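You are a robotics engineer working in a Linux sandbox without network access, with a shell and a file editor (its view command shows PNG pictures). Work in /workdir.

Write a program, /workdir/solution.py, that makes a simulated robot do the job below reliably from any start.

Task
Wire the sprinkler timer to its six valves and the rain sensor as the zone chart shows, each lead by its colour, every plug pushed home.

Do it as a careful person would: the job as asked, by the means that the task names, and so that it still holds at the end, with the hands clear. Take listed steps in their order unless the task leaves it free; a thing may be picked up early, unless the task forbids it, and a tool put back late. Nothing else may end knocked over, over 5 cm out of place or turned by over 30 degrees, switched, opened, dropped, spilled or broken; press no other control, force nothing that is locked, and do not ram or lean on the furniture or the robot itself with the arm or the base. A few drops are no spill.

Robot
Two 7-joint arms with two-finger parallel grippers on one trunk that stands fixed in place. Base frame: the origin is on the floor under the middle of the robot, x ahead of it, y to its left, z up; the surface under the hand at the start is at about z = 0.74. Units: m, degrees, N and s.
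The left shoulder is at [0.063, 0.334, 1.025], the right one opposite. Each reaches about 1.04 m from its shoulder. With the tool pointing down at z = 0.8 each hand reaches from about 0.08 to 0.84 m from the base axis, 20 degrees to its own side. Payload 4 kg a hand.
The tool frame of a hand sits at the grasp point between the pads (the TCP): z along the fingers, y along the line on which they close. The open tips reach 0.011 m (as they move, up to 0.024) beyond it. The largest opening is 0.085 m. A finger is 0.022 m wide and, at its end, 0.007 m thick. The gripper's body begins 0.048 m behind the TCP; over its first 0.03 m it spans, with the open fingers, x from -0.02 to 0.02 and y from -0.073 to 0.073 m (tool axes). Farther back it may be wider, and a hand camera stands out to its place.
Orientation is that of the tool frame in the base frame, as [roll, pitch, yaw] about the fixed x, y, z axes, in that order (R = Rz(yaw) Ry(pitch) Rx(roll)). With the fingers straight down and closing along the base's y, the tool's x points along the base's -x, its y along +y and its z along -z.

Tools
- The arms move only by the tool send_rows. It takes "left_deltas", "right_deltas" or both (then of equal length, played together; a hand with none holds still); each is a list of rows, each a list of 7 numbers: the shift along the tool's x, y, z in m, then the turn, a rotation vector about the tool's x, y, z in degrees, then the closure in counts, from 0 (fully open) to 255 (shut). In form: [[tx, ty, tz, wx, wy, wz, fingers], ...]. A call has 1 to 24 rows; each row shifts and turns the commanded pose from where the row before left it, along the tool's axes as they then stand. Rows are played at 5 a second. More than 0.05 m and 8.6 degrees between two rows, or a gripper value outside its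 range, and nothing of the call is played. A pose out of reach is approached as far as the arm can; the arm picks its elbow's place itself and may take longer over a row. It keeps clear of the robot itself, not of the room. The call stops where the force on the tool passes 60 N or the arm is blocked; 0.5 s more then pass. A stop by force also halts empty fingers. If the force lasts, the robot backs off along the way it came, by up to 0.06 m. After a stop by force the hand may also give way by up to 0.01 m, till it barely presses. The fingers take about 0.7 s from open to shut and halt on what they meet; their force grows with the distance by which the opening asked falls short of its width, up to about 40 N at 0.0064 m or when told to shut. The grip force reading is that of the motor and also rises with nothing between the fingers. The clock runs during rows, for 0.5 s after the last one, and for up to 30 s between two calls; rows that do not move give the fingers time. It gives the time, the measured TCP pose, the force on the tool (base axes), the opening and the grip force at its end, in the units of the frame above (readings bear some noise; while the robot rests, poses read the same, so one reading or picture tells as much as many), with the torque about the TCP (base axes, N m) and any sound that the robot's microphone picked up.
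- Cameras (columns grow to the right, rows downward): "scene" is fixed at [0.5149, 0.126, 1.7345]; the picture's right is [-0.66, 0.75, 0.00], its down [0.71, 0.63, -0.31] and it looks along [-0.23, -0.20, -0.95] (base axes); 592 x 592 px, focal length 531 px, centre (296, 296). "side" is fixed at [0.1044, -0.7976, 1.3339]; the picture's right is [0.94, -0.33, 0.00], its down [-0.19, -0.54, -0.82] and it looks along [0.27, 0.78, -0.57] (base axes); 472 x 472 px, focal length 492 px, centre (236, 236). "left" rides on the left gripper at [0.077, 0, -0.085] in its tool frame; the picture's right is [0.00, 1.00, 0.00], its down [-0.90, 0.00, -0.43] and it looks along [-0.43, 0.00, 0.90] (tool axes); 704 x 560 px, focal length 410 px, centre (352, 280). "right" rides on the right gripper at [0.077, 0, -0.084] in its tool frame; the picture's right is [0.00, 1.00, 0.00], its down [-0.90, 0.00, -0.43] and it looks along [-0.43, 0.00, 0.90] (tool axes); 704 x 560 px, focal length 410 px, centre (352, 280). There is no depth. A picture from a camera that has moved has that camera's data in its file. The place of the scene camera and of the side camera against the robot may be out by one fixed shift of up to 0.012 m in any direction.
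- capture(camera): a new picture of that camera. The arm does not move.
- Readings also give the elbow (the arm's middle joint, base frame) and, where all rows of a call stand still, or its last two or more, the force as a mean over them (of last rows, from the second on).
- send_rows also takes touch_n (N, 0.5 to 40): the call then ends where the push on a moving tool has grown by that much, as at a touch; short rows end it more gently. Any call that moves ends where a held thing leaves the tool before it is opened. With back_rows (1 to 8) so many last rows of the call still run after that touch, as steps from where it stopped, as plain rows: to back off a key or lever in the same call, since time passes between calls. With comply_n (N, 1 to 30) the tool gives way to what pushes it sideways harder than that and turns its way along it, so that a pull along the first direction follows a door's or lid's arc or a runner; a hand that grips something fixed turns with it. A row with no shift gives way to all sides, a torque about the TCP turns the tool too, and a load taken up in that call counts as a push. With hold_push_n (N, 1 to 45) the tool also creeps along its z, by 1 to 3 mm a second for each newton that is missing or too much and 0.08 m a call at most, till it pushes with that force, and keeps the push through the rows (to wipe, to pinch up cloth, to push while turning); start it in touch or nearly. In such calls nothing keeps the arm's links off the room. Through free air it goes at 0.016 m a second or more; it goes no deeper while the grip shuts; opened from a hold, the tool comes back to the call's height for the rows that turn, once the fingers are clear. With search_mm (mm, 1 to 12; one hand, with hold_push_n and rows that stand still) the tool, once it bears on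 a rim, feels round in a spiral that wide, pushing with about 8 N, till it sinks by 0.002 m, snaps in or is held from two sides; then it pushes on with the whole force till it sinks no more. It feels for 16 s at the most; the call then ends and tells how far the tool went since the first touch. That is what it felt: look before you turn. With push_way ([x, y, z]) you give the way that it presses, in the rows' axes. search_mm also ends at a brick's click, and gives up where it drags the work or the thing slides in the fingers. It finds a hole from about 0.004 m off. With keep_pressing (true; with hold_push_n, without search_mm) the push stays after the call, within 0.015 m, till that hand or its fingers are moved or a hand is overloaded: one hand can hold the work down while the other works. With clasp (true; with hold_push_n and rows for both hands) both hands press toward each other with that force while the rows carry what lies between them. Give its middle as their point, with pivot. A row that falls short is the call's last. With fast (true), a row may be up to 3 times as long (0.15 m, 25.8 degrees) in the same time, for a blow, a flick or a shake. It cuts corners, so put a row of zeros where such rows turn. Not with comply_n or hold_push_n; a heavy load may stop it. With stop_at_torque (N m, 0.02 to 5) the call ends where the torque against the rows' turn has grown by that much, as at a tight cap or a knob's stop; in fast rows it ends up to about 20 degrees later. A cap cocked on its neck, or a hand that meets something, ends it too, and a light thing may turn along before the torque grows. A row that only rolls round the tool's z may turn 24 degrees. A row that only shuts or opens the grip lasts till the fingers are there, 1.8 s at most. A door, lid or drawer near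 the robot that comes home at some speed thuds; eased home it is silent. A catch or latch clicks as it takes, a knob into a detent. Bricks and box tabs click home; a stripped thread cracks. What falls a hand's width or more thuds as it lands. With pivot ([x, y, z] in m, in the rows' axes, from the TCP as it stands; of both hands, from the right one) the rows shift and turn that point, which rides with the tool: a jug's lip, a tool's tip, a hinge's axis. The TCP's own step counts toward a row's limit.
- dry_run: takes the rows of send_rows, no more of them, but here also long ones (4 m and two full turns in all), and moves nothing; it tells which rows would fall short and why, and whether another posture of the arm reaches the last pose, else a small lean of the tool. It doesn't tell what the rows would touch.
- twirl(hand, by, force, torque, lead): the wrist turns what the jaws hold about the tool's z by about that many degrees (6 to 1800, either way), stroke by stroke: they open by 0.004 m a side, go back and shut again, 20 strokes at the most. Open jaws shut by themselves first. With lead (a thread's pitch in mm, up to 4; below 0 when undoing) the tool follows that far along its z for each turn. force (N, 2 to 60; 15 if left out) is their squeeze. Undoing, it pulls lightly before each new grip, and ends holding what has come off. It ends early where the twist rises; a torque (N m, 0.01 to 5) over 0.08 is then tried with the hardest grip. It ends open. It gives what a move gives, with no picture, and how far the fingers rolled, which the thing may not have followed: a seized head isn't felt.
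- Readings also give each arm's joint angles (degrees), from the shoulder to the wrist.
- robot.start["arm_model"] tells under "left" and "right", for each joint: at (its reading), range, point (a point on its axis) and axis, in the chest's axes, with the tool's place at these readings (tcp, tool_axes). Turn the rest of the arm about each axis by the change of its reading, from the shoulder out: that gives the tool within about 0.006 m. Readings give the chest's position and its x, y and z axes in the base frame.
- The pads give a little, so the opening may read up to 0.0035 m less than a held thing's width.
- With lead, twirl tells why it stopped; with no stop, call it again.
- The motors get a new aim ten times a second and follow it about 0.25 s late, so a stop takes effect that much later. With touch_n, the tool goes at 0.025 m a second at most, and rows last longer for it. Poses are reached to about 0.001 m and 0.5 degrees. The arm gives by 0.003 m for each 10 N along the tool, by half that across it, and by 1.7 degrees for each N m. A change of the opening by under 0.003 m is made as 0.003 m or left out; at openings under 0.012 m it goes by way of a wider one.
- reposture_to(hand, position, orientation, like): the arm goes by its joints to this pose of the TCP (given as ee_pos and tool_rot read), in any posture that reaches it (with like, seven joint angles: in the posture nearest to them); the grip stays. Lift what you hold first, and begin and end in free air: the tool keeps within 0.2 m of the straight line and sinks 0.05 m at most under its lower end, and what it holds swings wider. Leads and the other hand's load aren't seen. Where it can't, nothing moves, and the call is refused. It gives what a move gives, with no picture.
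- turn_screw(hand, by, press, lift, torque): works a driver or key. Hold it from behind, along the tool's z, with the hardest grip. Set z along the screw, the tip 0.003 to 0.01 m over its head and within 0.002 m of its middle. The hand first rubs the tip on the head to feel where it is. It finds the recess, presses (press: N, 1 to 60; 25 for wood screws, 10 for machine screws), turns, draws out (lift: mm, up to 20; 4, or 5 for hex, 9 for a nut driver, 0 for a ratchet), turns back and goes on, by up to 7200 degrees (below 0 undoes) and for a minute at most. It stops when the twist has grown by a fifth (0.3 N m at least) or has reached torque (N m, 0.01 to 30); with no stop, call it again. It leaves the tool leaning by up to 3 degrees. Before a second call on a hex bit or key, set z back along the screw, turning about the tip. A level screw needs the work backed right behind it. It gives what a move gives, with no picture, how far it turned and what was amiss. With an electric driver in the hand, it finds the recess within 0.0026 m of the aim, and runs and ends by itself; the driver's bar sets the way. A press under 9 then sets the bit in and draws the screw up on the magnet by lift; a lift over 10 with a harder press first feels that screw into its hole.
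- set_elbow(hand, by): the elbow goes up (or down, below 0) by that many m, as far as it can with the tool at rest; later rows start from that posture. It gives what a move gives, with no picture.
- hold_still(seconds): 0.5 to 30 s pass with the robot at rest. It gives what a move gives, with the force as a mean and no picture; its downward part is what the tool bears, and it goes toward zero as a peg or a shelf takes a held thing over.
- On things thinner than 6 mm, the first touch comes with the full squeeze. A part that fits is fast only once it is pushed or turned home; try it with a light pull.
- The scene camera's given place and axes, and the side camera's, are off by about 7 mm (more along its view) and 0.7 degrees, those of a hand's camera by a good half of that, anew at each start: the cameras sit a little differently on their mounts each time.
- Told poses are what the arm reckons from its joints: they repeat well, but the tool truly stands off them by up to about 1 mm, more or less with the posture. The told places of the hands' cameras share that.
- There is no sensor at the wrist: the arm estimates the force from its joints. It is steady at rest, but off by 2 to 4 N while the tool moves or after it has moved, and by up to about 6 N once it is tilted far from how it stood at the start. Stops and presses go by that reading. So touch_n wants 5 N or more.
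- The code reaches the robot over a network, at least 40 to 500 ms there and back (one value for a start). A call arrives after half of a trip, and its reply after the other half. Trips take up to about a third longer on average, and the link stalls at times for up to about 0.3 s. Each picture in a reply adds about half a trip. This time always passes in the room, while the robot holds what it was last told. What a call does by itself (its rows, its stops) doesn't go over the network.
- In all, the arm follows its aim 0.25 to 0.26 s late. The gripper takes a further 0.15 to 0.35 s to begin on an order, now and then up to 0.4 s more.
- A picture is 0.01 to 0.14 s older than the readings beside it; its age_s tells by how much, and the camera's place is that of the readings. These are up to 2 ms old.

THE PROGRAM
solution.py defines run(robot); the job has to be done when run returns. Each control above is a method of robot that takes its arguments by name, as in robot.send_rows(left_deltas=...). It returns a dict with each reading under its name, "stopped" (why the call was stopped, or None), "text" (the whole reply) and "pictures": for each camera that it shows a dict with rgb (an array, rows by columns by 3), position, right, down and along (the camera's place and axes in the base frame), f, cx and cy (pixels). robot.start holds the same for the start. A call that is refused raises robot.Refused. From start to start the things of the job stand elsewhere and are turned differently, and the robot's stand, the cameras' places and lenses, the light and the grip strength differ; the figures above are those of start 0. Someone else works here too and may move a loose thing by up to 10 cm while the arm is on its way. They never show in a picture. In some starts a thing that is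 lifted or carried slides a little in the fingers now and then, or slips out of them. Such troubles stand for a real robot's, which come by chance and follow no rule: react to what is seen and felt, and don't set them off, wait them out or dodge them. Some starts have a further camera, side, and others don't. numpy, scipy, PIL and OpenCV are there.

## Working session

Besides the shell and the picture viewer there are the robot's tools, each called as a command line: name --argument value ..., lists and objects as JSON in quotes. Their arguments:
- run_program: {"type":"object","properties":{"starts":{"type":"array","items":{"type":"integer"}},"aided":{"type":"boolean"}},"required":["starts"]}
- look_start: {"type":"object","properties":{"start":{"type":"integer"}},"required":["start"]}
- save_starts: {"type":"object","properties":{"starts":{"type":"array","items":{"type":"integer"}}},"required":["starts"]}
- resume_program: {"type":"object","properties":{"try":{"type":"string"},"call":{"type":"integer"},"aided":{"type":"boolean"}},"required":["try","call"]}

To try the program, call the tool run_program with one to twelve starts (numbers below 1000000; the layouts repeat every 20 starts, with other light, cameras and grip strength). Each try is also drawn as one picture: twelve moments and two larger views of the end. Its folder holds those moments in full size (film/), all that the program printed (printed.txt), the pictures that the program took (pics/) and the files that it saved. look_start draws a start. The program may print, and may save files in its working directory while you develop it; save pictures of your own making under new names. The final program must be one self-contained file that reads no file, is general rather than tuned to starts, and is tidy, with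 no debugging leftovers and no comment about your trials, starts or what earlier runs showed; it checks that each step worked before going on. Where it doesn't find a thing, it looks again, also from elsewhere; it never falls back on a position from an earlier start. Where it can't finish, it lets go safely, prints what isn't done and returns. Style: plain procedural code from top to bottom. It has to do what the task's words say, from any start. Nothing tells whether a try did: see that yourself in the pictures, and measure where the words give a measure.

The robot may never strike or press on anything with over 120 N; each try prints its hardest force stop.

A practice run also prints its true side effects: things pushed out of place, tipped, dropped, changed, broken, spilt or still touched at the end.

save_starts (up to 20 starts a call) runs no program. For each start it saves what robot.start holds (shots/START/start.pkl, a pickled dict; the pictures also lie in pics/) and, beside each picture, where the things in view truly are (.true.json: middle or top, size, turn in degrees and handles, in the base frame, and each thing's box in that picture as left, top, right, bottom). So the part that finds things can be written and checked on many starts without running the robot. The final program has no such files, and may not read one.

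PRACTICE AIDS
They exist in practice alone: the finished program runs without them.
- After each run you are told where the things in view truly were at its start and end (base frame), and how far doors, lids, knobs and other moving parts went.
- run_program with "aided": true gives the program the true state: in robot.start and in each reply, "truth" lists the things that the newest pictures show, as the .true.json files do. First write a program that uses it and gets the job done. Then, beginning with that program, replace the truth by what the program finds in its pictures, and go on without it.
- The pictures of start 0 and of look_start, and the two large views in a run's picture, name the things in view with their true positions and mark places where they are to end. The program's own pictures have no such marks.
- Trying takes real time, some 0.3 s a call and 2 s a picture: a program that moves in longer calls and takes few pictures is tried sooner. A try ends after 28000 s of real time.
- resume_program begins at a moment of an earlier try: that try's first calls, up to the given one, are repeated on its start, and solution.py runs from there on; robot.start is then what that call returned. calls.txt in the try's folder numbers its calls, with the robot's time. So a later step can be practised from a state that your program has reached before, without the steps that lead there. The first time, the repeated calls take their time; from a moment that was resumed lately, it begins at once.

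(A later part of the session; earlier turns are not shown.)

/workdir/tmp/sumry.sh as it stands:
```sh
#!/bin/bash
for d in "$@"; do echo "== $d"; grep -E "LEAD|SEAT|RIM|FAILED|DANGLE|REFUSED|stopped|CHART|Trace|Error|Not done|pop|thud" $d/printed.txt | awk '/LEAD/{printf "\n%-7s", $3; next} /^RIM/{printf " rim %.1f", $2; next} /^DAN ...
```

run_program --starts '[136,129,139,138,137,133,121,122,123,124,132,131]' --aided false

```text
start 136: the program ran to its end; ended at 1476 s after 854 calls; force stops 0; side effects: none; picture: runs/024_start136/film.png
truly, at the start (base frame, m): orange lead middle [0.363, -0.272, 0.752]; orange plug middle [0.334, -0.174, 0.755], turned -155.0 degrees; orange plug middle [0.37, -0.17, 0.755], turned -48.0 degrees; yellow lead middle [0.318, 0.397, 0.752]; yellow plug middle [0.3, 0.297, 0.755], turned -106.0 degrees; yellow plug middle [0.336, 0.297, 0.755], turned -66.0 degrees; red lead middle [0.386, 0.398, 0.752]; red plug middle [0.368, 0.297, 0.755], turned -49.0 degrees; red plug middle [0.404, 0.297, 0.755], turned -82.0 degrees; white lead middle [0.454, 0.398, 0.752]; white plug middle [0.436, 0.297, 0.755], turned -72.0 degrees; white plug middle [0.472, 0.297, 0.755], turned -30.0 degrees; green lead middle [0.43, -0.264, 0.752]; green plug middle [0.401, -0.166, 0.755], turned -70.0 degrees; green plug middle [0.437, -0.162, 0.755], turned 8.0 degrees; blue lead middle [0.522, 0.398, 0.752]
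truly, at the end (base frame, m): orange lead middle [0.435, 0.115, 0.843]; orange plug middle [0.522, 0.142, 0.802], turned 105.0 degrees; orange plug middle [0.407, 0.031, 0.831], turned 90.0 degrees; yellow lead middle [0.44, 0.08, 0.858]; yellow plug middle [0.412, 0.121, 0.83], turned 87.0 degrees; yellow plug middle [0.516, 0.034, 0.802], turned 74.0 degrees; red lead middle [0.444, 0.123, 0.858]; red plug middle [0.52, 0.106, 0.802], turned 75.0 degrees; red plug middle [0.418, 0.211, 0.83], turned 86.0 degrees; white lead middle [0.468, -0.092, 0.891]; white plug middle [0.512, -0.038, 0.802], turned 77.0 degrees; white plug middle [0.402, -0.058, 0.83], turned 86.0 degrees; green lead middle [0.465, 0.228, 0.868]; green plug middle [0.525, 0.178, 0.802], turned 101.0 degrees; green plug middle [0.415, 0.166, 0.83], turned 89.0 degrees; blue lead middle [0.434, -0.009, 0.872]

start 129: the program ran to its end; ended at 1625 s after 827 calls; force stops 0; side effects: none; picture: runs/024_start129/film.png
truly, at the start (base frame, m): orange lead middle [0.309, -0.476, 0.752]; orange plug middle [0.286, -0.376, 0.755], turned -159.0 degrees; orange plug middle [0.322, -0.375, 0.755], turned -52.0 degrees; yellow lead middle [0.253, 0.197, 0.752]; yellow plug middle [0.24, 0.096, 0.755], turned -103.0 degrees; yellow plug middle [0.276, 0.098, 0.755], turned -63.0 degrees; red lead middle [0.321, 0.201, 0.752]; red plug middle [0.308, 0.1, 0.755], turned -46.0 degrees; red plug middle [0.344, 0.102, 0.755], turned -79.0 degrees; white lead middle [0.388, 0.205, 0.752]; white plug middle [0.376, 0.104, 0.755], turned -69.0 degrees; white plug middle [0.412, 0.106, 0.755], turned -27.0 degrees; green lead middle [0.377, -0.473, 0.752]; green plug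 middle [0.354, -0.373, 0.755], turned -74.0 degrees; green plug middle [0.39, -0.372, 0.755], turned 5.0 degrees; blue lead middle [0.457, 0.209, 0.752]
truly, at the end (base frame, m): orange lead middle [0.331, -0.12, 0.827]; orange plug middle [0.297, -0.173, 0.831], turned 81.0 degrees; orange plug middle [0.417, -0.069, 0.802], turned 107.0 degrees; yellow lead middle [0.341, -0.16, 0.899]; yellow plug middle [0.405, -0.177, 0.802], turned 75.0 degrees; yellow plug middle [0.307, -0.083, 0.831], turned 84.0 degrees; red lead middle [0.322, -0.081, 0.856]; red plug middle [0.413, -0.105, 0.802], turned 75.0 degrees; red plug middle [0.318, 0.006, 0.83], turned 83.0 degrees; white lead middle [0.351, -0.299, 0.892]; white plug middle [0.397, -0.248, 0.803], turned 77.0 degrees; white plug middle [0.286, -0.262, 0.83], turned 83.0 degrees; green lead middle [0.365, 0.019, 0.867]; green plug middle [0.422, -0.033, 0.802], turned 100.0 degrees; green plug middle [0.312, -0.039, 0.831], turned 86.0 degrees; blue lead middle [0.333, -0.208, 0.892]

start 139: the program ran to its end; ended at 1550 s after 830 calls; force stops 0; side effects: none; picture: runs/024_start139/film.png
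truly, at the start (base frame, m): orange lead middle [0.272, -0.476, 0.752]; orange plug middle [0.261, -0.375, 0.755], turned -165.0 degrees; orange plug middle [0.297, -0.377, 0.755], turned -58.0 degrees; yellow lead middle [0.253, 0.196, 0.752]; yellow plug middle [0.237, 0.096, 0.755], turned -105.0 degrees; yellow plug middle [0.273, 0.096, 0.755], turned -65.0 degrees; red lead middle [0.321, 0.198, 0.752]; red plug middle [0.305, 0.097, 0.755], turned -48.0 degrees; red plug middle [0.341, 0.098, 0.755], turned -81.0 degrees; white lead middle [0.388, 0.2, 0.752]; white plug middle [0.373, 0.099, 0.755], turned -71.0 degrees; white plug middle [0.409, 0.1, 0.755], turned -29.0 degrees; green lead middle [0.34, -0.48, 0.752]; green plug middle [0.329, -0.379, 0.755], turned -81.0 degrees; green plug middle [0.365, -0.382, 0.755], turned -2.0 degrees; blue lead middle [0.457, 0.201, 0.752]
truly, at the end (base frame, m): orange lead middle [0.376, -0.139, 0.833]; orange plug middle [0.345, -0.194, 0.83], turned 87.0 degrees; orange plug middle [0.454, -0.078, 0.802], turned 109.0 degrees; yellow lead middle [0.388, -0.175, 0.899]; yellow plug middle [0.453, -0.186, 0.802], turned 75.0 degrees; yellow plug middle [0.346, -0.103, 0.83], turned 89.0 degrees; red lead middle [0.372, -0.104, 0.877]; red plug middle [0.454, -0.114, 0.802], turned 75.0 degrees; red plug middle [0.347, -0.013, 0.83], turned 89.0 degrees; white lead middle [0.412, -0.311, 0.893]; white plug middle [0.452, -0.258, 0.802], turned 77.0 degrees; white plug middle [0.343, -0.283, 0.83], turned 89.0 degrees; green lead middle [0.396, 0.004, 0.874]; green plug middle [0.455, -0.041, 0.802], turned 101.0 degrees; green plug middle [0.346, -0.058, 0.83], turned 92.0 degrees; blue lead middle [0.373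, -0.205, 0.868]

start 138: the program ran to its end; ended at 1646 s after 830 calls; force stops 0; side effects: none; picture: runs/024_start138/film.png
truly, at the start (base frame, m): orange lead middle [0.292, -0.325, 0.752]; orange plug middle [0.275, -0.224, 0.755], turned -162.0 degrees; orange plug middle [0.311, -0.224, 0.755], turned -55.0 degrees; yellow lead middle [0.257, 0.342, 0.752]; yellow plug middle [0.238, 0.242, 0.755], turned -107.0 degrees; yellow plug middle [0.274, 0.242, 0.755], turned -67.0 degrees; red lead middle [0.326, 0.342, 0.752]; red plug middle [0.306, 0.241, 0.755], turned -50.0 degrees; red plug middle [0.342, 0.241, 0.755], turned -83.0 degrees; white lead middle [0.393, 0.341, 0.752]; white plug middle [0.374, 0.241, 0.755], turned -73.0 degrees; white plug middle [0.41, 0.24, 0.755], turned -31.0 degrees; green lead middle [0.36, -0.325, 0.752]; green plug middle [0.343, -0.224, 0.755], turned -77.0 degrees; green plug middle [0.379, -0.225, 0.755], turned 2.0 degrees; blue lead middle [0.462, 0.34, 0.752]
truly, at the end (base frame, m): orange lead middle [0.332, 0.036, 0.832]; orange plug middle [0.313, -0.044, 0.831], turned 95.0 degrees; orange plug middle [0.412, 0.081, 0.802], turned 106.0 degrees; yellow lead middle [0.339, 0.01, 0.857]; yellow plug middle [0.306, 0.046, 0.83], turned 94.0 degrees; yellow plug middle [0.42, -0.027, 0.802], turned 75.0 degrees; red lead middle [0.336, 0.047, 0.87]; red plug middle [0.415, 0.045, 0.803], turned 75.0 degrees; red plug middle [0.3, 0.135, 0.83], turned 93.0 degrees; white lead middle [0.39, -0.156, 0.893]; white plug middle [0.425, -0.099, 0.802], turned 78.0 degrees; white plug middle [0.319, -0.134, 0.83], turned 94.0 degrees; green lead middle [0.343, 0.159, 0.864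]; green plug middle [0.41, 0.117, 0.802], turned 101.0 degrees; green plug middle [0.303, 0.091, 0.83], turned 98.0 degrees; blue lead middle [0.35, -0.079, 0.878]

start 137: the program ran to its end; ended at 1455 s after 854 calls; force stops 0; side effects: none; picture: runs/024_start137/film.png
truly, at the start (base frame, m): orange lead middle [0.297, -0.373, 0.752]; orange plug middle [0.28, -0.272, 0.755], turned -162.0 degrees; orange plug middle [0.316, -0.272, 0.755], turned -55.0 degrees; yellow lead middle [0.272, 0.307, 0.752]; yellow plug middle [0.25, 0.208, 0.755], turned -109.0 degrees; yellow plug middle [0.286, 0.207, 0.755], turned -69.0 degrees; red lead middle [0.34, 0.305, 0.752]; red plug middle [0.318, 0.205, 0.755], turned -52.0 degrees; red plug middle [0.354, 0.204, 0.755], turned -85.0 degrees; white lead middle [0.408, 0.302, 0.752]; white plug middle [0.386, 0.202, 0.755], turned -75.0 degrees; white plug middle [0.422, 0.201, 0.755], turned -33.0 degrees; green lead middle [0.365, -0.373, 0.752]; green plug middle [0.348, -0.272, 0.755], turned -78.0 degrees; green plug middle [0.384, -0.273, 0.755], turned 1.0 degrees; blue lead middle [0.476, 0.299, 0.752]
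truly, at the end (base frame, m): orange lead middle [0.339, -0.024, 0.831]; orange plug middle [0.311, -0.082, 0.831], turned 88.0 degrees; orange plug middle [0.421, 0.033, 0.802], turned 108.0 degrees; yellow lead middle [0.343, -0.03, 0.858]; yellow plug middle [0.313, 0.009, 0.83], turned 89.0 degrees; yellow plug middle [0.419, -0.074, 0.803], turned 75.0 degrees; red lead middle [0.343, 0.006, 0.87]; red plug middle [0.421, -0.003, 0.802], turned 75.0 degrees; red plug middle [0.315, 0.098, 0.831], turned 88.0 degrees; white lead middle [0.378, -0.203, 0.89]; white plug middle [0.419, -0.147, 0.802], turned 77.0 degrees; white plug middle [0.31, -0.172, 0.83], turned 89.0 degrees; green lead middle [0.361, 0.117, 0.868]; green plug middle [0.422, 0.07, 0.802], turned 101.0 degrees; green plug middle [0.313, 0.053, 0.83], turned 91.0 degrees; blue lead middle [0.349, -0.114, 0.891]

start 133: the program ran to its end; ended at 1492 s after 882 calls; force stops 0; side effects: none; picture: runs/024_start133/film.png
truly, at the start (base frame, m): orange lead middle [0.292, -0.469, 0.752]; orange plug middle [0.28, -0.367, 0.755], turned -165.0 degrees; orange plug middle [0.316, -0.369, 0.755], turned -57.0 degrees; yellow lead middle [0.256, 0.193, 0.752]; yellow plug middle [0.24, 0.092, 0.755], turned -105.0 degrees; yellow plug middle [0.276, 0.093, 0.755], turned -65.0 degrees; red lead middle [0.324, 0.194, 0.752]; red plug middle [0.308, 0.093, 0.755], turned -48.0 degrees; red plug middle [0.344, 0.094, 0.755], turned -81.0 degrees; white lead middle [0.392, 0.195, 0.752]; white plug middle [0.376, 0.094, 0.755], turned -71.0 degrees; white plug middle [0.412, 0.095, 0.755], turned -29.0 degrees; green lead middle [0.361, -0.472, 0.752]; green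 plug middle [0.348, -0.371, 0.755], turned -80.0 degrees; green plug middle [0.384, -0.373, 0.755], turned -1.0 degrees; blue lead middle [0.46, 0.196, 0.752]
truly, at the end (base frame, m): orange lead middle [0.358, -0.132, 0.831]; orange plug middle [0.33, -0.189, 0.83], turned 90.0 degrees; orange plug middle [0.435, -0.07, 0.803], turned 109.0 degrees; yellow lead middle [0.372, -0.171, 0.898]; yellow plug middle [0.438, -0.177, 0.802], turned 75.0 degrees; yellow plug middle [0.329, -0.099, 0.831], turned 92.0 degrees; red lead middle [0.343, -0.094, 0.854]; red plug middle [0.436, -0.105, 0.803], turned 75.0 degrees; red plug middle [0.326, -0.009, 0.83], turned 90.0 degrees; white lead middle [0.402, -0.307, 0.891]; white plug middle [0.44, -0.249, 0.803], turned 77.0 degrees; white plug middle [0.333, -0.279, 0.83], turned 92.0 degrees; green lead middle [0.363, 0.003, 0.841]; green plug middle [0.434, -0.033, 0.802], turned 99.0 degrees; green plug middle [0.327, -0.054, 0.83], turned 93.0 degrees; blue lead middle [0.372, -0.216, 0.895]

start 121: the program ran to its end; ended at 1627 s after 843 calls; force stops 0; side effects: none; picture: runs/024_start121/film.png
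truly, at the start (base frame, m): orange lead middle [0.292, -0.439, 0.752]; orange plug middle [0.271, -0.339, 0.755], turned -160.0 degrees; orange plug middle [0.307, -0.338, 0.755], turned -53.0 degrees; yellow lead middle [0.285, 0.253, 0.752]; yellow plug middle [0.259, 0.154, 0.755], turned -111.0 degrees; yellow plug middle [0.295, 0.151, 0.755], turned -71.0 degrees; red lead middle [0.353, 0.248, 0.752]; red plug middle [0.327, 0.149, 0.755], turned -54.0 degrees; red plug middle [0.363, 0.146, 0.755], turned -87.0 degrees; white lead middle [0.421, 0.242, 0.752]; white plug middle [0.395, 0.143, 0.755], turned -77.0 degrees; white plug middle [0.43, 0.14, 0.755], turned -35.0 degrees; green lead middle [0.36, -0.437, 0.752]; green plug middle [0.339, -0.337, 0.755], turned -75.0 degrees; green plug middle [0.375, -0.337, 0.755], turned 4.0 degrees; blue lead middle [0.489, 0.236, 0.752]
truly, at the end (base frame, m): orange lead middle [0.348, -0.094, 0.831]; orange plug middle [0.324, -0.153, 0.83], turned 90.0 degrees; orange plug middle [0.427, -0.032, 0.802], turned 109.0 degrees; yellow lead middle [0.366, -0.132, 0.899]; yellow plug middle [0.432, -0.14, 0.802], turned 75.0 degrees; yellow plug middle [0.32, -0.062, 0.83], turned 92.0 degrees; red lead middle [0.336, -0.057, 0.858]; red plug middle [0.429, -0.068, 0.802], turned 75.0 degrees; red plug middle [0.317, 0.027, 0.83], turned 91.0 degrees; white lead middle [0.398, -0.28, 0.878]; white plug middle [0.434, -0.212, 0.803], turned 77.0 degrees; white plug middle [0.327, -0.243, 0.83], turned 92.0 degrees; green lead middle [0.365, 0.047, 0.875]; green plug middle [0.426, 0.005, 0.802], turned 100.0 degrees; green plug middle [0.318, -0.018, 0.83], turned 95.0 degrees; blue lead middle [0.366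, -0.179, 0.896]

start 122: the program ran to its end; ended at 1636 s after 842 calls; force stops 0; side effects: none; picture: runs/024_start122/film.png
truly, at the start (base frame, m): orange lead middle [0.304, -0.488, 0.752]; orange plug middle [0.282, -0.388, 0.755], turned -159.0 degrees; orange plug middle [0.318, -0.387, 0.755], turned -52.0 degrees; yellow lead middle [0.263, 0.189, 0.752]; yellow plug middle [0.252, 0.088, 0.755], turned -102.0 degrees; yellow plug middle [0.288, 0.09, 0.755], turned -62.0 degrees; red lead middle [0.331, 0.194, 0.752]; red plug middle [0.32, 0.092, 0.755], turned -46.0 degrees; red plug middle [0.356, 0.095, 0.755], turned -79.0 degrees; white lead middle [0.399, 0.199, 0.752]; white plug middle [0.388, 0.097, 0.755], turned -68.0 degrees; white plug middle [0.423, 0.099, 0.755], turned -26.0 degrees; green lead middle [0.372, -0.485, 0.752]; green plug middle [0.35, -0.386, 0.755], turned -74.0 degrees; green plug middle [0.386, -0.384, 0.755], turned 4.0 degrees; blue lead middle [0.467, 0.203, 0.752]
truly, at the end (base frame, m): orange lead middle [0.36, -0.125, 0.83]; orange plug middle [0.33, -0.181, 0.83], turned 84.0 degrees; orange plug middle [0.445, -0.071, 0.802], turned 108.0 degrees; yellow lead middle [0.372, -0.166, 0.897]; yellow plug middle [0.438, -0.179, 0.802], turned 75.0 degrees; yellow plug middle [0.336, -0.09, 0.83], turned 86.0 degrees; red lead middle [0.352, -0.087, 0.857]; red plug middle [0.443, -0.107, 0.802], turned 75.0 degrees; red plug middle [0.342, -0.001, 0.831], turned 85.0 degrees; white lead middle [0.377, -0.309, 0.844]; white plug middle [0.433, -0.251, 0.802], turned 78.0 degrees; white plug middle [0.323, -0.27, 0.83], turned 85.0 degrees; green lead middle [0.394,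 0.014, 0.874]; green plug middle [0.448, -0.035, 0.802], turned 102.0 degrees; green plug middle [0.339, -0.046, 0.83], turned 88.0 degrees; blue lead middle [0.347, -0.224, 0.853]

start 123: the program ran to its end; ended at 1430 s after 836 calls; force stops 0; side effects: none; picture: runs/024_start123/film.png
truly, at the start (base frame, m): orange lead middle [0.324, -0.483, 0.752]; orange plug middle [0.294, -0.385, 0.755], turned -155.0 degrees; orange plug middle [0.33, -0.381, 0.755], turned -48.0 degrees; yellow lead middle [0.251, 0.197, 0.752]; yellow plug middle [0.234, 0.097, 0.755], turned -105.0 degrees; yellow plug middle [0.27, 0.097, 0.755], turned -65.0 degrees; red lead middle [0.319, 0.198, 0.752]; red plug middle [0.302, 0.098, 0.755], turned -49.0 degrees; red plug middle [0.338, 0.098, 0.755], turned -82.0 degrees; white lead middle [0.387, 0.199, 0.752]; white plug middle [0.37, 0.099, 0.755], turned -71.0 degrees; white plug middle [0.406, 0.099, 0.755], turned -30.0 degrees; green lead middle [0.391, -0.475, 0.752]; green plug middle [0.362, -0.377, 0.755], turned -70.0 degrees; green plug middle [0.398, -0.373, 0.755], turned 9.0 degrees; blue lead middle [0.455, 0.2, 0.752]
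truly, at the end (base frame, m): orange lead middle [0.347, -0.123, 0.831]; orange plug middle [0.317, -0.18, 0.83], turned 85.0 degrees; orange plug middle [0.431, -0.07, 0.803], turned 108.0 degrees; yellow lead middle [0.36, -0.165, 0.898]; yellow plug middle [0.425, -0.178, 0.802], turned 75.0 degrees; yellow plug middle [0.323, -0.09, 0.831], turned 86.0 degrees; red lead middle [0.338, -0.087, 0.854]; red plug middle [0.43, -0.106, 0.802], turned 75.0 degrees; red plug middle [0.328, 0.0, 0.831], turned 86.0 degrees; white lead middle [0.378, -0.303, 0.892]; white plug middle [0.421, -0.25, 0.802], turned 77.0 degrees; white plug middle [0.311, -0.27, 0.83], turned 86.0 degrees; green lead middle [0.368, 0.013, 0.847]; green plug middle [0.434, -0.034, 0.802], turned 100.0 degrees; green plug middle [0.325, -0.045, 0.83], turned 88.0 degrees; blue lead middle [0.351, -0.217, 0.883]

start 124: the program ran to its end; ended at 1437 s after 826 calls; force stops 0; side effects: none; picture: runs/024_start124/film.png
truly, at the start (base frame, m): orange lead middle [0.309, -0.339, 0.752]; orange plug middle [0.279, -0.241, 0.755], turned -155.0 degrees; orange plug middle [0.315, -0.237, 0.755], turned -48.0 degrees; yellow lead middle [0.28, 0.35, 0.752]; yellow plug middle [0.256, 0.251, 0.755], turned -109.0 degrees; yellow plug middle [0.292, 0.249, 0.755], turned -69.0 degrees; red lead middle [0.348, 0.347, 0.752]; red plug middle [0.324, 0.247, 0.755], turned -53.0 degrees; red plug middle [0.36, 0.245, 0.755], turned -86.0 degrees; white lead middle [0.416, 0.343, 0.752]; white plug middle [0.392, 0.243, 0.755], turned -75.0 degrees; white plug middle [0.428, 0.241, 0.755], turned -34.0 degrees; green lead middle [0.376, -0.331, 0.752]; green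 plug middle [0.347, -0.233, 0.755], turned -70.0 degrees; green plug middle [0.383, -0.229, 0.755], turned 9.0 degrees; blue lead middle [0.484, 0.338, 0.752]
truly, at the end (base frame, m): orange lead middle [0.361, 0.017, 0.831]; orange plug middle [0.33, -0.039, 0.83], turned 89.0 degrees; orange plug middle [0.439, 0.077, 0.802], turned 108.0 degrees; yellow lead middle [0.36, 0.009, 0.859]; yellow plug middle [0.331, 0.051, 0.83], turned 89.0 degrees; yellow plug middle [0.438, -0.031, 0.802], turned 75.0 degrees; red lead middle [0.35, 0.055, 0.861]; red plug middle [0.439, 0.041, 0.802], turned 75.0 degrees; red plug middle [0.332, 0.141, 0.83], turned 89.0 degrees; white lead middle [0.386, -0.166, 0.844]; white plug middle [0.437, -0.103, 0.803], turned 77.0 degrees; white plug middle [0.329, -0.129, 0.83], turned 89.0 degrees; green lead middle [0.379, 0.16, 0.869]; green plug middle [0.44, 0.113, 0.802], turned 101.0 degrees; green plug middle [0.331, 0.096, 0.83], turned 92.0 degrees; blue lead middle [0.369, -0.07, 0.892]

start 132: the program ran to its end; ended at 1707 s after 828 calls; force stops 0; side effects: none; picture: runs/024_start132/film.png
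truly, at the start (base frame, m): orange lead middle [0.363, -0.329, 0.752]; orange plug middle [0.344, -0.228, 0.755], turned -161.0 degrees; orange plug middle [0.38, -0.228, 0.755], turned -54.0 degrees; yellow lead middle [0.312, 0.357, 0.752]; yellow plug middle [0.293, 0.257, 0.755], turned -107.0 degrees; yellow plug middle [0.329, 0.257, 0.755], turned -67.0 degrees; red lead middle [0.38, 0.357, 0.752]; red plug middle [0.361, 0.256, 0.755], turned -50.0 degrees; red plug middle [0.397, 0.256, 0.755], turned -83.0 degrees; white lead middle [0.448, 0.356, 0.752]; white plug middle [0.429, 0.256, 0.755], turned -73.0 degrees; white plug middle [0.465, 0.255, 0.755], turned -31.0 degrees; green lead middle [0.431, -0.327, 0.752]; green plug middle [0.412, -0.227, 0.755], turned -76.0 degrees; green plug middle [0.448, -0.227, 0.755], turned 3.0 degrees; blue lead middle [0.516, 0.355, 0.752]
truly, at the end (base frame, m): orange lead middle [0.363, 0.052, 0.858]; orange plug middle [0.444, 0.093, 0.802], turned 106.0 degrees; orange plug middle [0.346, -0.032, 0.831], turned 97.0 degrees; yellow lead middle [0.389, -0.008, 0.9]; yellow plug middle [0.453, -0.015, 0.802], turned 75.0 degrees; yellow plug middle [0.339, 0.058, 0.83], turned 94.0 degrees; red lead middle [0.365, 0.061, 0.878]; red plug middle [0.447, 0.057, 0.802], turned 75.0 degrees; red plug middle [0.332, 0.147, 0.83], turned 93.0 degrees; white lead middle [0.424, -0.145, 0.891]; white plug middle [0.459, -0.087, 0.802], turned 78.0 degrees; white plug middle [0.353, -0.122, 0.83], turned 94.0 degrees; green lead middle [0.378, 0.169, 0.872]; green plug middle [0.442, 0.129, 0.802], turned 101.0 degrees; green plug middle [0.335, 0.102, 0.83], turned 98.0 degrees; blue lead middle [0.388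, -0.059, 0.893]

start 131: the program ran to its end; ended at 1798 s after 902 calls; force stops 0; side effects: none; picture: runs/024_start131/film.png
truly, at the start (base frame, m): orange lead middle [0.406, -0.365, 0.752]; orange plug middle [0.391, -0.264, 0.755], turned -163.0 degrees; orange plug middle [0.427, -0.265, 0.755], turned -56.0 degrees; yellow lead middle [0.361, 0.3, 0.752]; yellow plug middle [0.342, 0.2, 0.755], turned -107.0 degrees; yellow plug middle [0.378, 0.2, 0.755], turned -67.0 degrees; red lead middle [0.43, 0.3, 0.752]; red plug middle [0.41, 0.199, 0.755], turned -50.0 degrees; red plug middle [0.446, 0.199, 0.755], turned -83.0 degrees; white lead middle [0.497, 0.299, 0.752]; white plug middle [0.478, 0.198, 0.755], turned -73.0 degrees; white plug middle [0.514, 0.198, 0.755], turned -31.0 degrees; green lead middle [0.474, -0.367, 0.752]; green plug middle [0.459, -0.266, 0.755], turned -79.0 degrees; green plug middle [0.495, -0.267, 0.755], turned 0.0 degrees; blue lead middle [0.566, 0.297, 0.752]
truly, at the end (base frame, m): orange lead middle [0.447, 0.01, 0.857]; orange plug middle [0.537, 0.034, 0.802], turned 104.0 degrees; orange plug middle [0.422, -0.076, 0.831], turned 91.0 degrees; yellow lead middle [0.465, -0.062, 0.897]; yellow plug middle [0.531, -0.074, 0.802], turned 75.0 degrees; yellow plug middle [0.427, 0.014, 0.83], turned 86.0 degrees; red lead middle [0.452, 0.013, 0.875]; red plug middle [0.535, -0.002, 0.802], turned 75.0 degrees; red plug middle [0.433, 0.104, 0.83], turned 85.0 degrees; white lead middle [0.484, -0.197, 0.893]; white plug middle [0.526, -0.146, 0.802], turned 79.0 degrees; white plug middle [0.416, -0.166, 0.83], turned 86.0 degrees; green lead middle [0.482, 0.119, 0.874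]; green plug middle [0.54, 0.07, 0.802], turned 99.0 degrees; green plug middle [0.43, 0.059, 0.831], turned 91.0 degrees; blue lead middle [0.449, -0.116, 0.874]
```

```bash
cd /workdir; cp solution.py keep/solution_024.py; rm -rf src_024; cp -r src src_024; bash tmp/sumry.sh runs/024_start* | cut -c1-200
```

```text
== runs/024_start121

   CHART [1, 4, 0, 5, 2, 3, 6]

purple  dang 1.00 rim 8.4 T:9.1 rim 10.8 T:9.7
green  
     #168 359.4 send r [0.3372, -0.3224, 0.7787] [180, 0, -87] F [-0.3, 0.5, 2.0] w 0.0263 q [0, 29, -2, 137, 4, 14, -92] ["stopped in row 5 (right hand): the force on the tool changed by as much as w
 dang 1.00 rim 8.9 T:9.0 rim 9.8 T:9.2
orange  dang 0.98 rim 8.8 T:9.8 rim 9.2 T:9.5
blue    dang 1.00 rim 9.2 T:9.4 rim 8.6 T:9.6
white   dang 0.97 rim 6.6 F:0.2 T:9.1 rim 7.8 T:9.2
red     dang 1.00 rim 9.2 T:9.6 rim 8.5 T:9.6
yellow  dang 1.00 rim 9.2 T:9.3 rim 8.5 T:9.6
== runs/024_start122

   CHART [1, 4, 0, 5, 2, 3, 6]

purple  dang 1.00 rim 7.5 T:9.4 rim 10.8 T:9.7
green   dang 1.00 rim 8.1 T:9.4 rim 10.3 T:8.9
orange  dang 0.98 rim 8.9 T:9.5 rim 12.9 T:9.3
blue    dang 1.00 rim 7.9 T:9.3 rim 9.4 T:9.2
white   dang 0.97 rim 8.2 T:9.5 rim 10.7 T:9.2
red     dang 1.00 rim 9.7 T:9.6 rim 8.2 F:0.5 T:9.4
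yellow  dang 1.00 rim 9.8 T:10.1 rim 7.7 T:9.5
== runs/024_start123

   CHART [1, 4, 0, 5, 2, 3, 6]

purple  dang 1.00 rim 8.2 T:9.3 rim 10.9 T:9.5
green   dang 0.99 rim 6.9 T:9.3 rim 15.7 T:9.2
orange  dang 0.98 rim 7.5 T:9.5 rim 11.5 T:10.6
blue    dang 1.00 rim 8.7 T:9.7 rim 8.1 T:9.4
white   dang 0.97 rim 9.2 T:9.2 rim 7.7 T:9.6
red     dang 1.00 rim 9.2 T:9.4 rim 7.2 T:9.2
yellow  dang 1.00 rim 9.7 T:9.1 rim 8.3 T:9.2
== runs/024_start124

   CHART [1, 4, 0, 5, 2, 3, 6]

purple  dang 1.00 rim 11.0 T:9.2 rim 11.2 T:9.5
green   dang 1.00 rim 11.4 T:9.5 rim 11.5 T:9.5
orange  dang 0.99 rim 11.8 T:9.6 rim 12.7 T:10.4
blue    dang 1.00 rim 7.5 T:9.3 rim 9.1 T:9.6
white   dang 0.90 rim 7.5 T:9.3 rim 10.9 T:9.2
red    
     #601 1059.7 send l [0.3245, 0.2321, 0.7798] [179, 0, 87] F [-0.1, -1.8, 2.0] w 0.0264 q [19, 29, -1, 137, 2, 14, -110] ["stopped in row 5 (left hand): the force on the tool changed by as much as 
 dang 1.00 rim 9.7 T:9.2 rim 8.0 T:9.4
yellow  dang 0.91 rim 8.7 T:9.6 rim 11.1 T:9.6
== runs/024_start129

   CHART [1, 4, 0, 5, 2, 3, 6]

purple  dang 1.00 rim 11.4 T:9.3 rim 11.8 T:9.1
green   dang 0.99 rim 9.9 T:9.7 rim 12.6 T:9.4
orange  dang 0.98 rim 11.5 T:10.1 rim 12.4 T:9.1
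blue    dang 1.00 rim 10.5 T:9.2 rim 8.3 T:9.3
white   dang 0.98 rim 11.9 T:9.3 rim 8.4 T:9.5
red     dang 1.00 rim 9.4 T:9.6 rim 8.5 T:9.6
yellow  dang 1.00 rim 10.9 T:10.4 rim 9.0 T:9.3
== runs/024_start131

   CHART [1, 4, 0, 5, 2, 3, 6]

purple  dang 1.00 rim 11.1 T:10.0 rim 12.7 T:9.2
green   dang 1.00 rim 9.0 T:9.2 rim 11.2 T:9.2
orange  dang 1.00 rim 10.9 T:10.0 rim 10.6 T:10.2
blue    dang 0.99 rim 9.3 T:9.8 rim 9.7 T:9.4
white   dang 0.94 rim 8.6 T:9.5 rim 8.2 T:9.4
red     dang 1.00 rim 9.3 T:10.1 rim 9.6 T:9.3
yellow  dang 0.99 rim 9.0 T:9.3 rim 7.5 F:5.6 rim 8.3 F:8.5 rim 7.2 T:9.5
== runs/024_start132

   CHART [1, 4, 0, 5, 2, 3, 6]

purple  dang 1.00 rim 10.0 T:9.3 rim 12.5 T:9.1
green   dang 1.00 rim 10.0 T:9.6 rim 10.1 T:9.5
orange  dang 1.00 rim 10.5 T:9.2 rim 13.1 T:9.2
blue    dang 1.00 rim 9.5 T:9.4 rim 8.0 T:9.3
white   dang 1.00 rim 9.0 T:9.5 rim 9.8 T:10.3
red     dang 1.00 rim 9.1 T:9.3 rim 9.2 T:9.4
yellow  dang 1.00 rim 8.3 T:9.2 rim 9.5 T:9.5
== runs/024_start133

   CHART [1, 4, 0, 5, 2, 3, 6]

purple  dang 0.99 rim 9.6 T:8.4 rim 14.8 T:9.3
green   dang 0.99 rim 8.3 F:-0.1 F:-0.1 T:9.3
   FAILED second_handover
 rim 14.5 F:-0.1 F:0.0 T:9.6
orange  dang 0.98 rim 9.4 T:9.2 rim 8.3 T:9.5
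blue    dang 1.00 rim 8.7 T:9.3 rim 7.7 T:9.4
white   dang 0.99 rim 11.8 T:9.2 rim 10.6 T:9.4
red     dang 1.00 rim 10.8 T:9.5 rim 7.4 T:9.5
yellow  dang 1.00 rim 11.3 F:0.1 F:0.2 T:9.4 rim 7.8 T:9.1
== runs/024_start136

   CHART [1, 4, 0, 5, 2, 3, 6]

purple  dang 0.99 rim 9.6 T:9.1 rim 11.5 T:9.7
green   dang 1.00 rim 7.9 T:9.4 rim 10.2 T:9.6
orange  dang 1.00 rim 10.6 T:9.6 rim 11.2 T:9.2
blue    dang 0.96 rim 9.6 T:9.4 rim 11.4 T:9.5
white   dang 0.87 rim 8.0 T:9.2 rim 11.5 T:9.3
red     dang 1.00 rim 9.5 T:9.5 rim 9.8 T:9.8
yellow  dang 0.92 rim 8.7 F:0.5 T:9.3 rim 10.9 T:9.3
== runs/024_start137

   CHART [1, 4, 0, 5, 2, 3, 6]

purple  dang 1.00 rim 8.1 T:9.3 rim 9.6 T:9.4
green   dang 1.00 rim 8.1 T:9.4 rim 10.6 T:9.5
orange  dang 0.97 rim 8.5 F:0.1 F:0.0 T:9.2 rim 12.9 T:9.3
blue    dang 1.00 rim 8.9 T:9.3 rim 9.3 T:9.3
white   dang 0.92 rim 9.5 T:9.3 rim 7.7 T:9.3
red     dang 1.00 rim 8.0 T:9.2 rim 7.1 T:9.3
yellow  dang 0.97 rim 7.8 T:9.4 rim 9.0 T:9.6
== runs/024_start138

   CHART [1, 4, 0, 5, 2, 3, 6]

purple  dang 1.00 rim 9.7 T:9.5 rim 11.6 T:9.3
green  
     #164 361.1 send r [0.3428, -0.2102, 0.7792] [180, 0, -90] F [-1.0, -1.3, 0.8] w 0.0264 q [22, 30, -2, 132, 3, 18, -116] ["stopped in row 5 (right hand): the force on the tool changed by as much a
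 dang 1.00 rim 8.8 T:9.5 rim 9.1 T:9.4
orange  dang 0.99 rim 10.8 T:10.0 rim 10.0 T:9.4
blue    dang 1.00 rim 7.5 T:9.1 rim 9.8 T:9.1
white   dang 0.98 rim 6.5 T:9.3 rim 9.4 T:9.5
red     dang 1.00 rim 8.6 T:9.6 rim 9.1 T:9.5
yellow  dang 0.95 rim 7.4 T:9.2 rim 9.2 T:9.4
== runs/024_start139

   CHART [1, 4, 0, 5, 2, 3, 6]

purple  dang 0.99 rim 9.6 T:8.9 rim 8.4 T:9.2
green   dang 0.98 rim 8.6 T:9.4 rim 10.6 T:9.5
orange  dang 0.95 rim 10.2 T:10.1 rim 9.4 T:9.4
blue    dang 1.00 rim 9.5 T:9.4 rim 12.4 T:9.3
white   dang 0.98 rim 8.7 T:9.5 rim 7.8 T:9.5
red     dang 1.00 rim 8.8 T:9.4 rim 9.0 T:9.5
yellow  dang 1.00 rim 9.9 T:9.4 rim 9.5 T:10.2
```

```bash
cd /workdir; sed -n '/==== LEAD yellow/,$p' runs/024_start131/printed.txt | sed -n '/-- plug_valve/,$p' | grep -v '^ *$' | cut -c1-135 | head -100
```

```text
-- plug_valve
  #799 1638.6 send r [0.4236, 0.0131, 1.0211] [-180, -12, -4] F [-0.3, -0.8, 0.2] w 0.0128 q [39, 23, -15, 84, 17, 67, -62] 
  #800 capture right
FOLLOW 0.5796 [ 0.0311  0.499   0.     -0.    ]
  #801 1642.1 send r [0.4272, 0.0128, 0.901] [180, 0, -4] F [-0.6, -0.6, 0.1] w 0.0128 q [33, 35, -16, 87, 11, 59, -55] 
  #802 1644.4 send r [0.4259, 0.0055, 0.8711] [180, 0, -4] F [-1.0, -0.5, 0.5] w 0.0128 q [33, 37, -15, 91, 11, 54, -56] 
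  #803 1645.5 send r [0.4264, 0.006, 0.8692] [180, 0, -4] F [-1.1, -1.4, 0.4] w 0.0128 q [33, 37, -15, 91, 12, 54, -56] 
  #804 1646.5 send r [0.4265, 0.0062, 0.8673] [180, 0, -4] F [-0.8, -0.3, 0.9] w 0.0128 q [33, 37, -15, 91, 12, 54, -56] 
  #805 1647.6 send r [0.4263, 0.006, 0.8654] [180, 0, -4] F [-1.1, -0.8, 0.3] w 0.0128 q [33, 37, -15, 91, 12, 54, -56] 
  #806 1648.7 send r [0.4263, 0.0063, 0.8638] [180, 0, -4] F [-1.0, -1.3, 0.7] w 0.0128 q [33, 37, -15, 91, 12, 53, -56] 
  #807 1649.8 send r [0.4263, 0.0061, 0.8619] [180, 0, -4] F [0.1, -1.2, 0.4] w 0.0128 q [33, 38, -15, 91, 12, 53, -56] 
  #808 1650.8 send r [0.4264, 0.0062, 0.8595] [180, 0, -4] F [-1.2, -1.4, 1.1] w 0.0128 q [33, 38, -15, 91, 12, 53, -56] 
  #809 1651.9 send r [0.4267, 0.0063, 0.8587] [180, 0, -4] F [-1.3, -0.9, 2.8] w 0.0128 q [33, 38, -15, 91, 12, 52, -56] 
  #810 1653.0 send r [0.4267, 0.0064, 0.8587] [180, 0, -4] F [-2.2, -1.8, 7.0] w 0.0128 q [33, 38, -15, 91, 12, 52, -56] 
  #811 1654.0 send r [0.4267, 0.0064, 0.8587] [180, 0, -4] F [-3.0, -2.6, 10.6] w 0.0128 q [33, 38, -15, 91, 12, 52, -56] 
  #812 1655.1 send r [0.4267, 0.0064, 0.8587] [180, 0, -4] F [-3.8, -3.4, 14.3] w 0.0128 q [33, 38, -15, 91, 12, 52, -56] 
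  #813 1656.2 send r [0.4266, 0.0062, 0.8587] [180, 0, -4] F [-1.2, -0.8, 1.4] w 0.0128 q [33, 38, -15, 91, 12, 53, -56] 
RIM 7.4641
  #814 1657.3 send r [0.4262, 0.0061, 0.861] [180, 0, -4] F [-1.8, -0.1, 0.3] w 0.0128 q [33, 38, -15, 91, 12, 53, -56] 
  #815 1658.3 send r [0.4276, 0.0125, 0.86] [-180, 0, -4] F [-0.4, -2.1, 0.1] w 0.0128 q [33, 38, -15, 90, 11, 53, -56] 
  #816 1666.4 send r [0.4276, 0.0129, 0.8591] [-180, 0, -4] F [-2.1, -0.4, 0.1] w 0.0128 q [34, 38, -14, 90, 11, 53, -55] 
  #817 1667.5 send r [0.4276, 0.013, 0.8606] [-180, 0, -4] F [-1.6, -0.7, -0.3] w 0.0128 q [34, 38, -14, 90, 11, 53, -55] 
  #818 capture right
AIM [0. 0. 0.] [0.2569 0.1734 0.7   ] 
  #819 1669.3 send r [0.427, 0.0138, 0.8587] [-180, 0, -3] F [-1.1, 1.7, -0.6] w 0.0128 q [34, 38, -14, 90, 11, 52, -55] 
  #820 1670.4 send r [0.4272, 0.0138, 0.8572] [-180, 0, -3] F [-1.3, 1.5, 1.3] w 0.0128 q [34, 38, -14, 90, 11, 52, -55] 
  #821 1671.5 send r [0.4273, 0.0138, 0.8561] [-180, 0, -3] F [-1.4, 0.9, 3.0] w 0.0128 q [34, 38, -14, 90, 11, 52, -55] 
  #822 1672.6 send r [0.4273, 0.0139, 0.8553] [-180, 0, -3] F [-1.7, 0.6, 4.0] w 0.0128 q [34, 38, -14, 90, 11, 52, -55] 
  #823 1673.6 send r [0.4272, 0.014, 0.8546] [-180, 0, -3] F [-2.6, 0.0, 7.2] w 0.0128 q [34, 38, -14, 91, 11, 52, -55] 
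  #824 1674.7 send r [0.4271, 0.0138, 0.8537] [-180, 0, -3] F [-2.7, -0.3, 8.4] w 0.0128 q [34, 39, -14, 91, 11, 52, -55] 
  #825 1675.8 send r [0.4273, 0.0139, 0.853] [-180, 0, -3] F [-2.9, -0.9, 10.6] w 0.0128 q [34, 39, -14, 91, 11, 52, -55] 
  #826 1676.9 send r [0.4274, 0.0141, 0.8515] [-180, 0, -3] F [-2.4, -0.5, 10.9] w 0.0128 q [34, 39, -14, 91, 11, 52, -56] 
  #827 1677.9 send r [0.4274, 0.0142, 0.8515] [-180, 0, -3] F [-3.5, -1.6, 15.3] w 0.0128 q [34, 39, -14, 90, 11, 52, -56] 
  #828 1679.0 send r [0.4274, 0.0142, 0.8515] [-180, 0, -3] F [-4.3, -2.5, 18.9] w 0.0128 q [34, 39, -14, 90, 11, 52, -56] 
  #829 1680.1 send r [0.4271, 0.0139, 0.8531] [-180, 0, -3] F [-0.1, 2.8, 2.1] w 0.0128 q [34, 39, -14, 91, 11, 52, -55] 
SEAT False [-0.3094 -1.0562 -1.8641] depth 5.6
  #830 1682.0 send r [0.4272, 0.0124, 0.8717] [180, 0, -4] F [-0.2, -1.2, -0.3] w 0.0128 q [34, 37, -14, 89, 10, 55, -55] 
  #831 1683.0 send r [0.4278, 0.0198, 0.8704] [180, 0, -4] F [-1.9, -1.3, -0.8] w 0.0128 q [35, 38, -14, 88, 10, 55, -56] 
  #832 1684.1 send r [0.4279, 0.0198, 0.8697] [180, 0, -4] F [-1.7, -1.1, -1.2] w 0.0128 q [35, 38, -14, 88, 10, 55, -56] 
  #833 1685.2 send r [0.4278, 0.0197, 0.8672] [180, 0, -4] F [-1.7, -0.4, -0.9] w 0.0128 q [35, 38, -14, 88, 10, 55, -56] 
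  #834 1686.3 send r [0.428, 0.0199, 0.8653] [180, 0, -4] F [-1.8, -0.5, 0.0] w 0.0128 q [35, 38, -14, 89, 10, 55, -56] 
  #835 1687.4 send r [0.428, 0.0201, 0.863] [180, 0, -4] F [-1.7, -0.3, 1.1] w 0.0128 q [35, 38, -14, 89, 10, 54, -56] 
  #836 1688.5 send r [0.428, 0.0203, 0.861] [180, 0, -4] F [-1.0, 0.2, 2.3] w 0.0128 q [35, 39, -14, 89, 11, 54, -56] 
  #837 1689.6 send r [0.4279, 0.0202, 0.8589] [180, 0, -4] F [-1.3, 0.5, 2.2] w 0.0128 q [35, 39, -14, 89, 11, 54, -56] 
  #838 1690.7 send r [0.4281, 0.0205, 0.8587] [180, 0, -4] F [-1.3, -0.1, 4.7] w 0.0128 q [35, 39, -14, 89, 11, 54, -56] 
  #839 1691.8 send r [0.4282, 0.0206, 0.8587] [180, 0, -4] F [-2.2, -1.1, 7.4] w 0.0128 q [35, 39, -14, 89, 11, 54, -56] 
  #840 1692.8 send r [0.4282, 0.0206, 0.8587] [180, 0, -4] F [-3.2, -2.0, 11.2] w 0.0128 q [35, 39, -14, 89, 11, 54, -56] 
  #841 1693.9 send r [0.428, 0.0206, 0.8587] [180, 0, -4] F [-2.5, -2.3, 14.0] w 0.0128 q [35, 39, -14, 89, 11, 53, -56] 
  #842 1695.0 send r [0.4273, 0.0202, 0.8595] [180, 0, -4] F [-0.3, 0.4, 0.4] w 0.0128 q [35, 39, -14, 89, 11, 54, -56] 
RIM 8.2641
  #843 1696.0 send r [0.4275, 0.0198, 0.8612] [180, 0, -4] F [-0.2, 0.0, -0.2] w 0.0128 q [35, 38, -14, 89, 10, 54, -56] 
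  #844 1697.1 send r [0.4275, 0.0131, 0.8607] [180, 0, -4] F [-0.7, 1.4, -0.3] w 0.0128 q [34, 38, -14, 90, 10, 53, -55] 
  #845 1705.2 send r [0.428, 0.0129, 0.8604] [180, 0, -4] F [-1.1, -0.2, 0.3] w 0.0128 q [35, 38, -13, 90, 10, 53, -55] 
  #846 1706.3 send r [0.4266, 0.0129, 0.8616] [180, 0, -4] F [-1.2, -0.5, 0.0] w 0.0128 q [35, 38, -13, 90, 10, 53, -55] 
  #847 capture right
AIM [0. 0. 0.] [-0.7431  0.0734  0.9   ] 
  #848 1708.0 send r [0.427, 0.0129, 0.859] [180, 0, -4] F [-1.6, -1.3, 0.2] w 0.0128 q [35, 38, -13, 90, 10, 53, -55] 
  #849 1709.0 send r [0.427, 0.0139, 0.8577] [-180, 0, -4] F [-0.3, 1.7, 1.2] w 0.0128 q [35, 38, -13, 90, 10, 52, -55] 
  #850 1710.1 send r [0.4272, 0.0139, 0.8564] [-180, 0, -4] F [-0.5, 2.6, 4.0] w 0.0128 q [35, 38, -13, 90, 10, 52, -55] 
  #851 1711.2 send r [0.427, 0.0137, 0.8557] [-180, 0, -4] F [-0.9, 2.8, 5.7] w 0.0128 q [35, 38, -13, 90, 10, 52, -55] 
  #852 1712.2 send r [0.4273, 0.0139, 0.8548] [-180, 0, -4] F [-1.3, 2.0, 7.8] w 0.0128 q [35, 38, -13, 90, 10, 52, -55] 
  #853 1713.3 send r [0.4271, 0.014, 0.8541] [-180, 0, -4] F [-1.6, 1.5, 10.0] w 0.0128 q [35, 38, -13, 91, 10, 52, -55] 
  #854 1714.4 send r [0.4271, 0.0138, 0.8531] [-180, 0, -4] F [-2.0, 0.9, 12.3] w 0.0128 q [35, 38, -13, 91, 10, 52, -55] 
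  #855 1715.4 send r [0.4274, 0.0139, 0.8526] [-180, 0, -4] F [-2.7, 0.5, 15.0] w 0.0128 q [35, 38, -13, 91, 10, 52, -55] 
  #856 1716.5 send r [0.4275, 0.0141, 0.8514] [-180, 0, -4] F [-2.3, 0.5, 16.1] w 0.0128 q [35, 39, -13, 91, 10, 52, -55] 
  #857 1717.6 send r [0.4275, 0.0141, 0.8512] [-180, 0, -4] F [-3.1, -0.4, 19.9] w 0.0128 q [35, 39, -13, 91, 10, 52, -55] 
  #858 1718.7 send r [0.4275, 0.0142, 0.851] [-180, 0, -4] F [-3.9, -1.2, 23.2] w 0.0128 q [35, 39, -13, 91, 10, 52, -55] 
  #859 1719.7 send r [0.4275, 0.0141, 0.851] [-180, 0, -4] F [1.8, 3.7, 3.6] w 0.0128 q [35, 39, -12, 91, 10, 52, -55] 
SEAT False [ 0.0774 -1.2807  0.2359] depth 8.5
  #860 1721.6 send r [0.4266, 0.0125, 0.8725] [-180, 0, -4] F [-1.3, 0.5, -1.1] w 0.0128 q [35, 37, -13, 90, 9, 55, -54] 
  #861 1722.7 send r [0.4277, 0.0068, 0.8713] [-180, 0, -4] F [-1.1, 0.1, 0.3] w 0.0128 q [34, 37, -13, 90, 9, 54, -54] 
  #862 1723.8 send r [0.4279, 0.0065, 0.8699] [-180, 0, -4] F [-0.5, 0.1, 0.8] w 0.0128 q [34, 37, -13, 90, 9, 54, -54] 
  #863 1724.9 send r [0.4276, 0.0066, 0.8674] [-180, 0, -4] F [-0.6, -0.2, 0.2] w 0.0128 q [34, 37, -13, 91, 9, 54, -54] 
  #864 1726.0 send r [0.4275, 0.0066, 0.8653] [-180, 0, -4] F [-0.9, -1.0, 0.2] w 0.0128 q [34, 37, -13, 91, 10, 53, -54] 
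  #865 1727.0 send r [0.4274, 0.0064, 0.863] [-180, 0, -4] F [-0.6, -0.7, 0.2] w 0.0128 q [34, 37, -13, 91, 10, 53, -54] 
  #866 1728.2 send r [0.4275, 0.0063, 0.8613] [-180, 0, -4] F [-0.7, -0.3, 0.0] w 0.0128 q [34, 37, -13, 91, 10, 53, -54] 
  #867 1729.2 send r [0.4273, 0.0064, 0.8593] [-180, 0, -4] F [-0.4, -0.2, -0.5] w 0.0128 q [34, 38, -13, 91, 10, 52, -54] 
  #868 1730.3 send r [0.4276, 0.0068, 0.8584] [-180, 0, -4] F [-0.9, 0.1, 1.4] w 0.0128 q [34, 38, -13, 91, 10, 52, -54] 
  #869 1731.4 send r [0.4276, 0.0069, 0.8584] [-180, 0, -4] F [-1.7, -0.7, 5.3] w 0.0128 q [34, 38, -13, 91, 10, 52, -54] 
  #870 1732.5 send r [0.4276, 0.0069, 0.8584] [-180, 0, -4] F [-2.6, -1.6, 9.0] w 0.0128 q [34, 38, -13, 91, 10, 52, -54] 
  #871 1733.5 send r [0.4276, 0.0069, 0.8584] [-180, 0, -4] F [-3.3, -2.4, 12.6] w 0.0128 q [34, 38, -13, 91, 10, 52, -54] 
  #872 1734.7 send r [0.4276, 0.0068, 0.8584] [-180, 0, -4] F [-0.6, 0.3, -0.1] w 0.0128 q [34, 38, -13, 91, 10, 52, -54] 
RIM 7.1641
  #873 1735.7 send r [0.4272, 0.0064, 0.861] [-180, 0, -4] F [-0.9, -0.3, -1.0] w 0.0128 q [34, 37, -13, 91, 10, 53, -54] 
  #874 1736.8 send r [0.4273, 0.0125, 0.8591] [180, 0, -4] F [-1.7, -1.3, -1.4] w 0.0128 q [35, 38, -12, 90, 10, 53, -55] 
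  #875 1744.8 send r [0.4275, 0.0126, 0.8593] [180, 0, -4] F [-2.0, -0.4, 0.3] w 0.0128 q [36, 38, -12, 90, 9, 53, -54] 
  #876 1745.9 send r [0.4271, 0.0126, 0.8592] [-180, 0, -4] F [-1.8, -0.5, 0.4] w 0.0128 q [35, 38, -12, 91, 9, 52, -54] 
  #877 capture right
AIM [0. 0. 0.] [-0.2431 -0.2266 -0.4   ] 
  #878 1747.6 send r [0.427, 0.0138, 0.8576] [-180, 0, -3] F [-2.0, 1.8, 0.1] w 0.0128 q [36, 38, -12, 91, 9, 52, -54] 
  #879 1748.6 send r [0.4273, 0.0136, 0.8567] [-180, 0, -4] F [-2.2, 3.2, 1.8] w 0.0128 q [35, 38, -12, 91, 9, 52, -54] 
  #880 1749.8 send r [0.4271, 0.0138, 0.8556] [-180, 0, -4] F [-2.1, 2.8, 4.0] w 0.0128 q [35, 38, -12, 91, 9, 52, -54] 
  #881 1750.8 send r [0.4272, 0.0137, 0.8549] [-180, 0, -4] F [-2.0, 2.6, 5.9] w 0.0128 q [35, 38, -12, 91, 9, 52, -54] 
  #882 1751.9 send r [0.4271, 0.0138, 0.8541] [-180, 0, -4] F [-3.3, 2.4, 8.4] w 0.0128 q [36, 38, -12, 91, 9, 52, -54] 
  #883 1753.0 send r [0.4273, 0.0138, 0.8534] [-180, 0, -4] F [-3.4, 2.2, 10.6] w 0.0128 q [36, 38, -12, 91, 9, 51, -54] 
  #884 1754.1 send r [0.4272, 0.0137, 0.8524] [-180, 0, -4] F [-3.7, 1.6, 12.6] w 0.0128 q [36, 38, -12, 91, 9, 51, -54] 
  #885 1755.2 send r [0.4271, 0.0138, 0.8515] [-180, 0, -4] F [-4.1, 0.3, 14.3] w 0.0128 q [36, 38, -12, 91, 9, 51, -54] 
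  #886 1756.2 send r [0.4272, 0.0139, 0.8512] [-180, 0, -4] F [-4.5, -0.3, 17.3] w 0.0128 q [36, 38, -12, 91, 9, 51, -54] 
  #887 1757.3 send r [0.4272, 0.0139, 0.8512] [-180, 0, -4] F [-5.4, -1.4, 21.4] w 0.0128 q [36, 38, -12, 91, 9, 51, -54] 
  #888 1758.4 send r [0.4274, 0.0142, 0.8501] [180, 0, -4] F [-3.1, -1.0, 13.3] w 0.0128 q [36, 39, -12, 90, 9, 52, -54] ['heard: snap'
```

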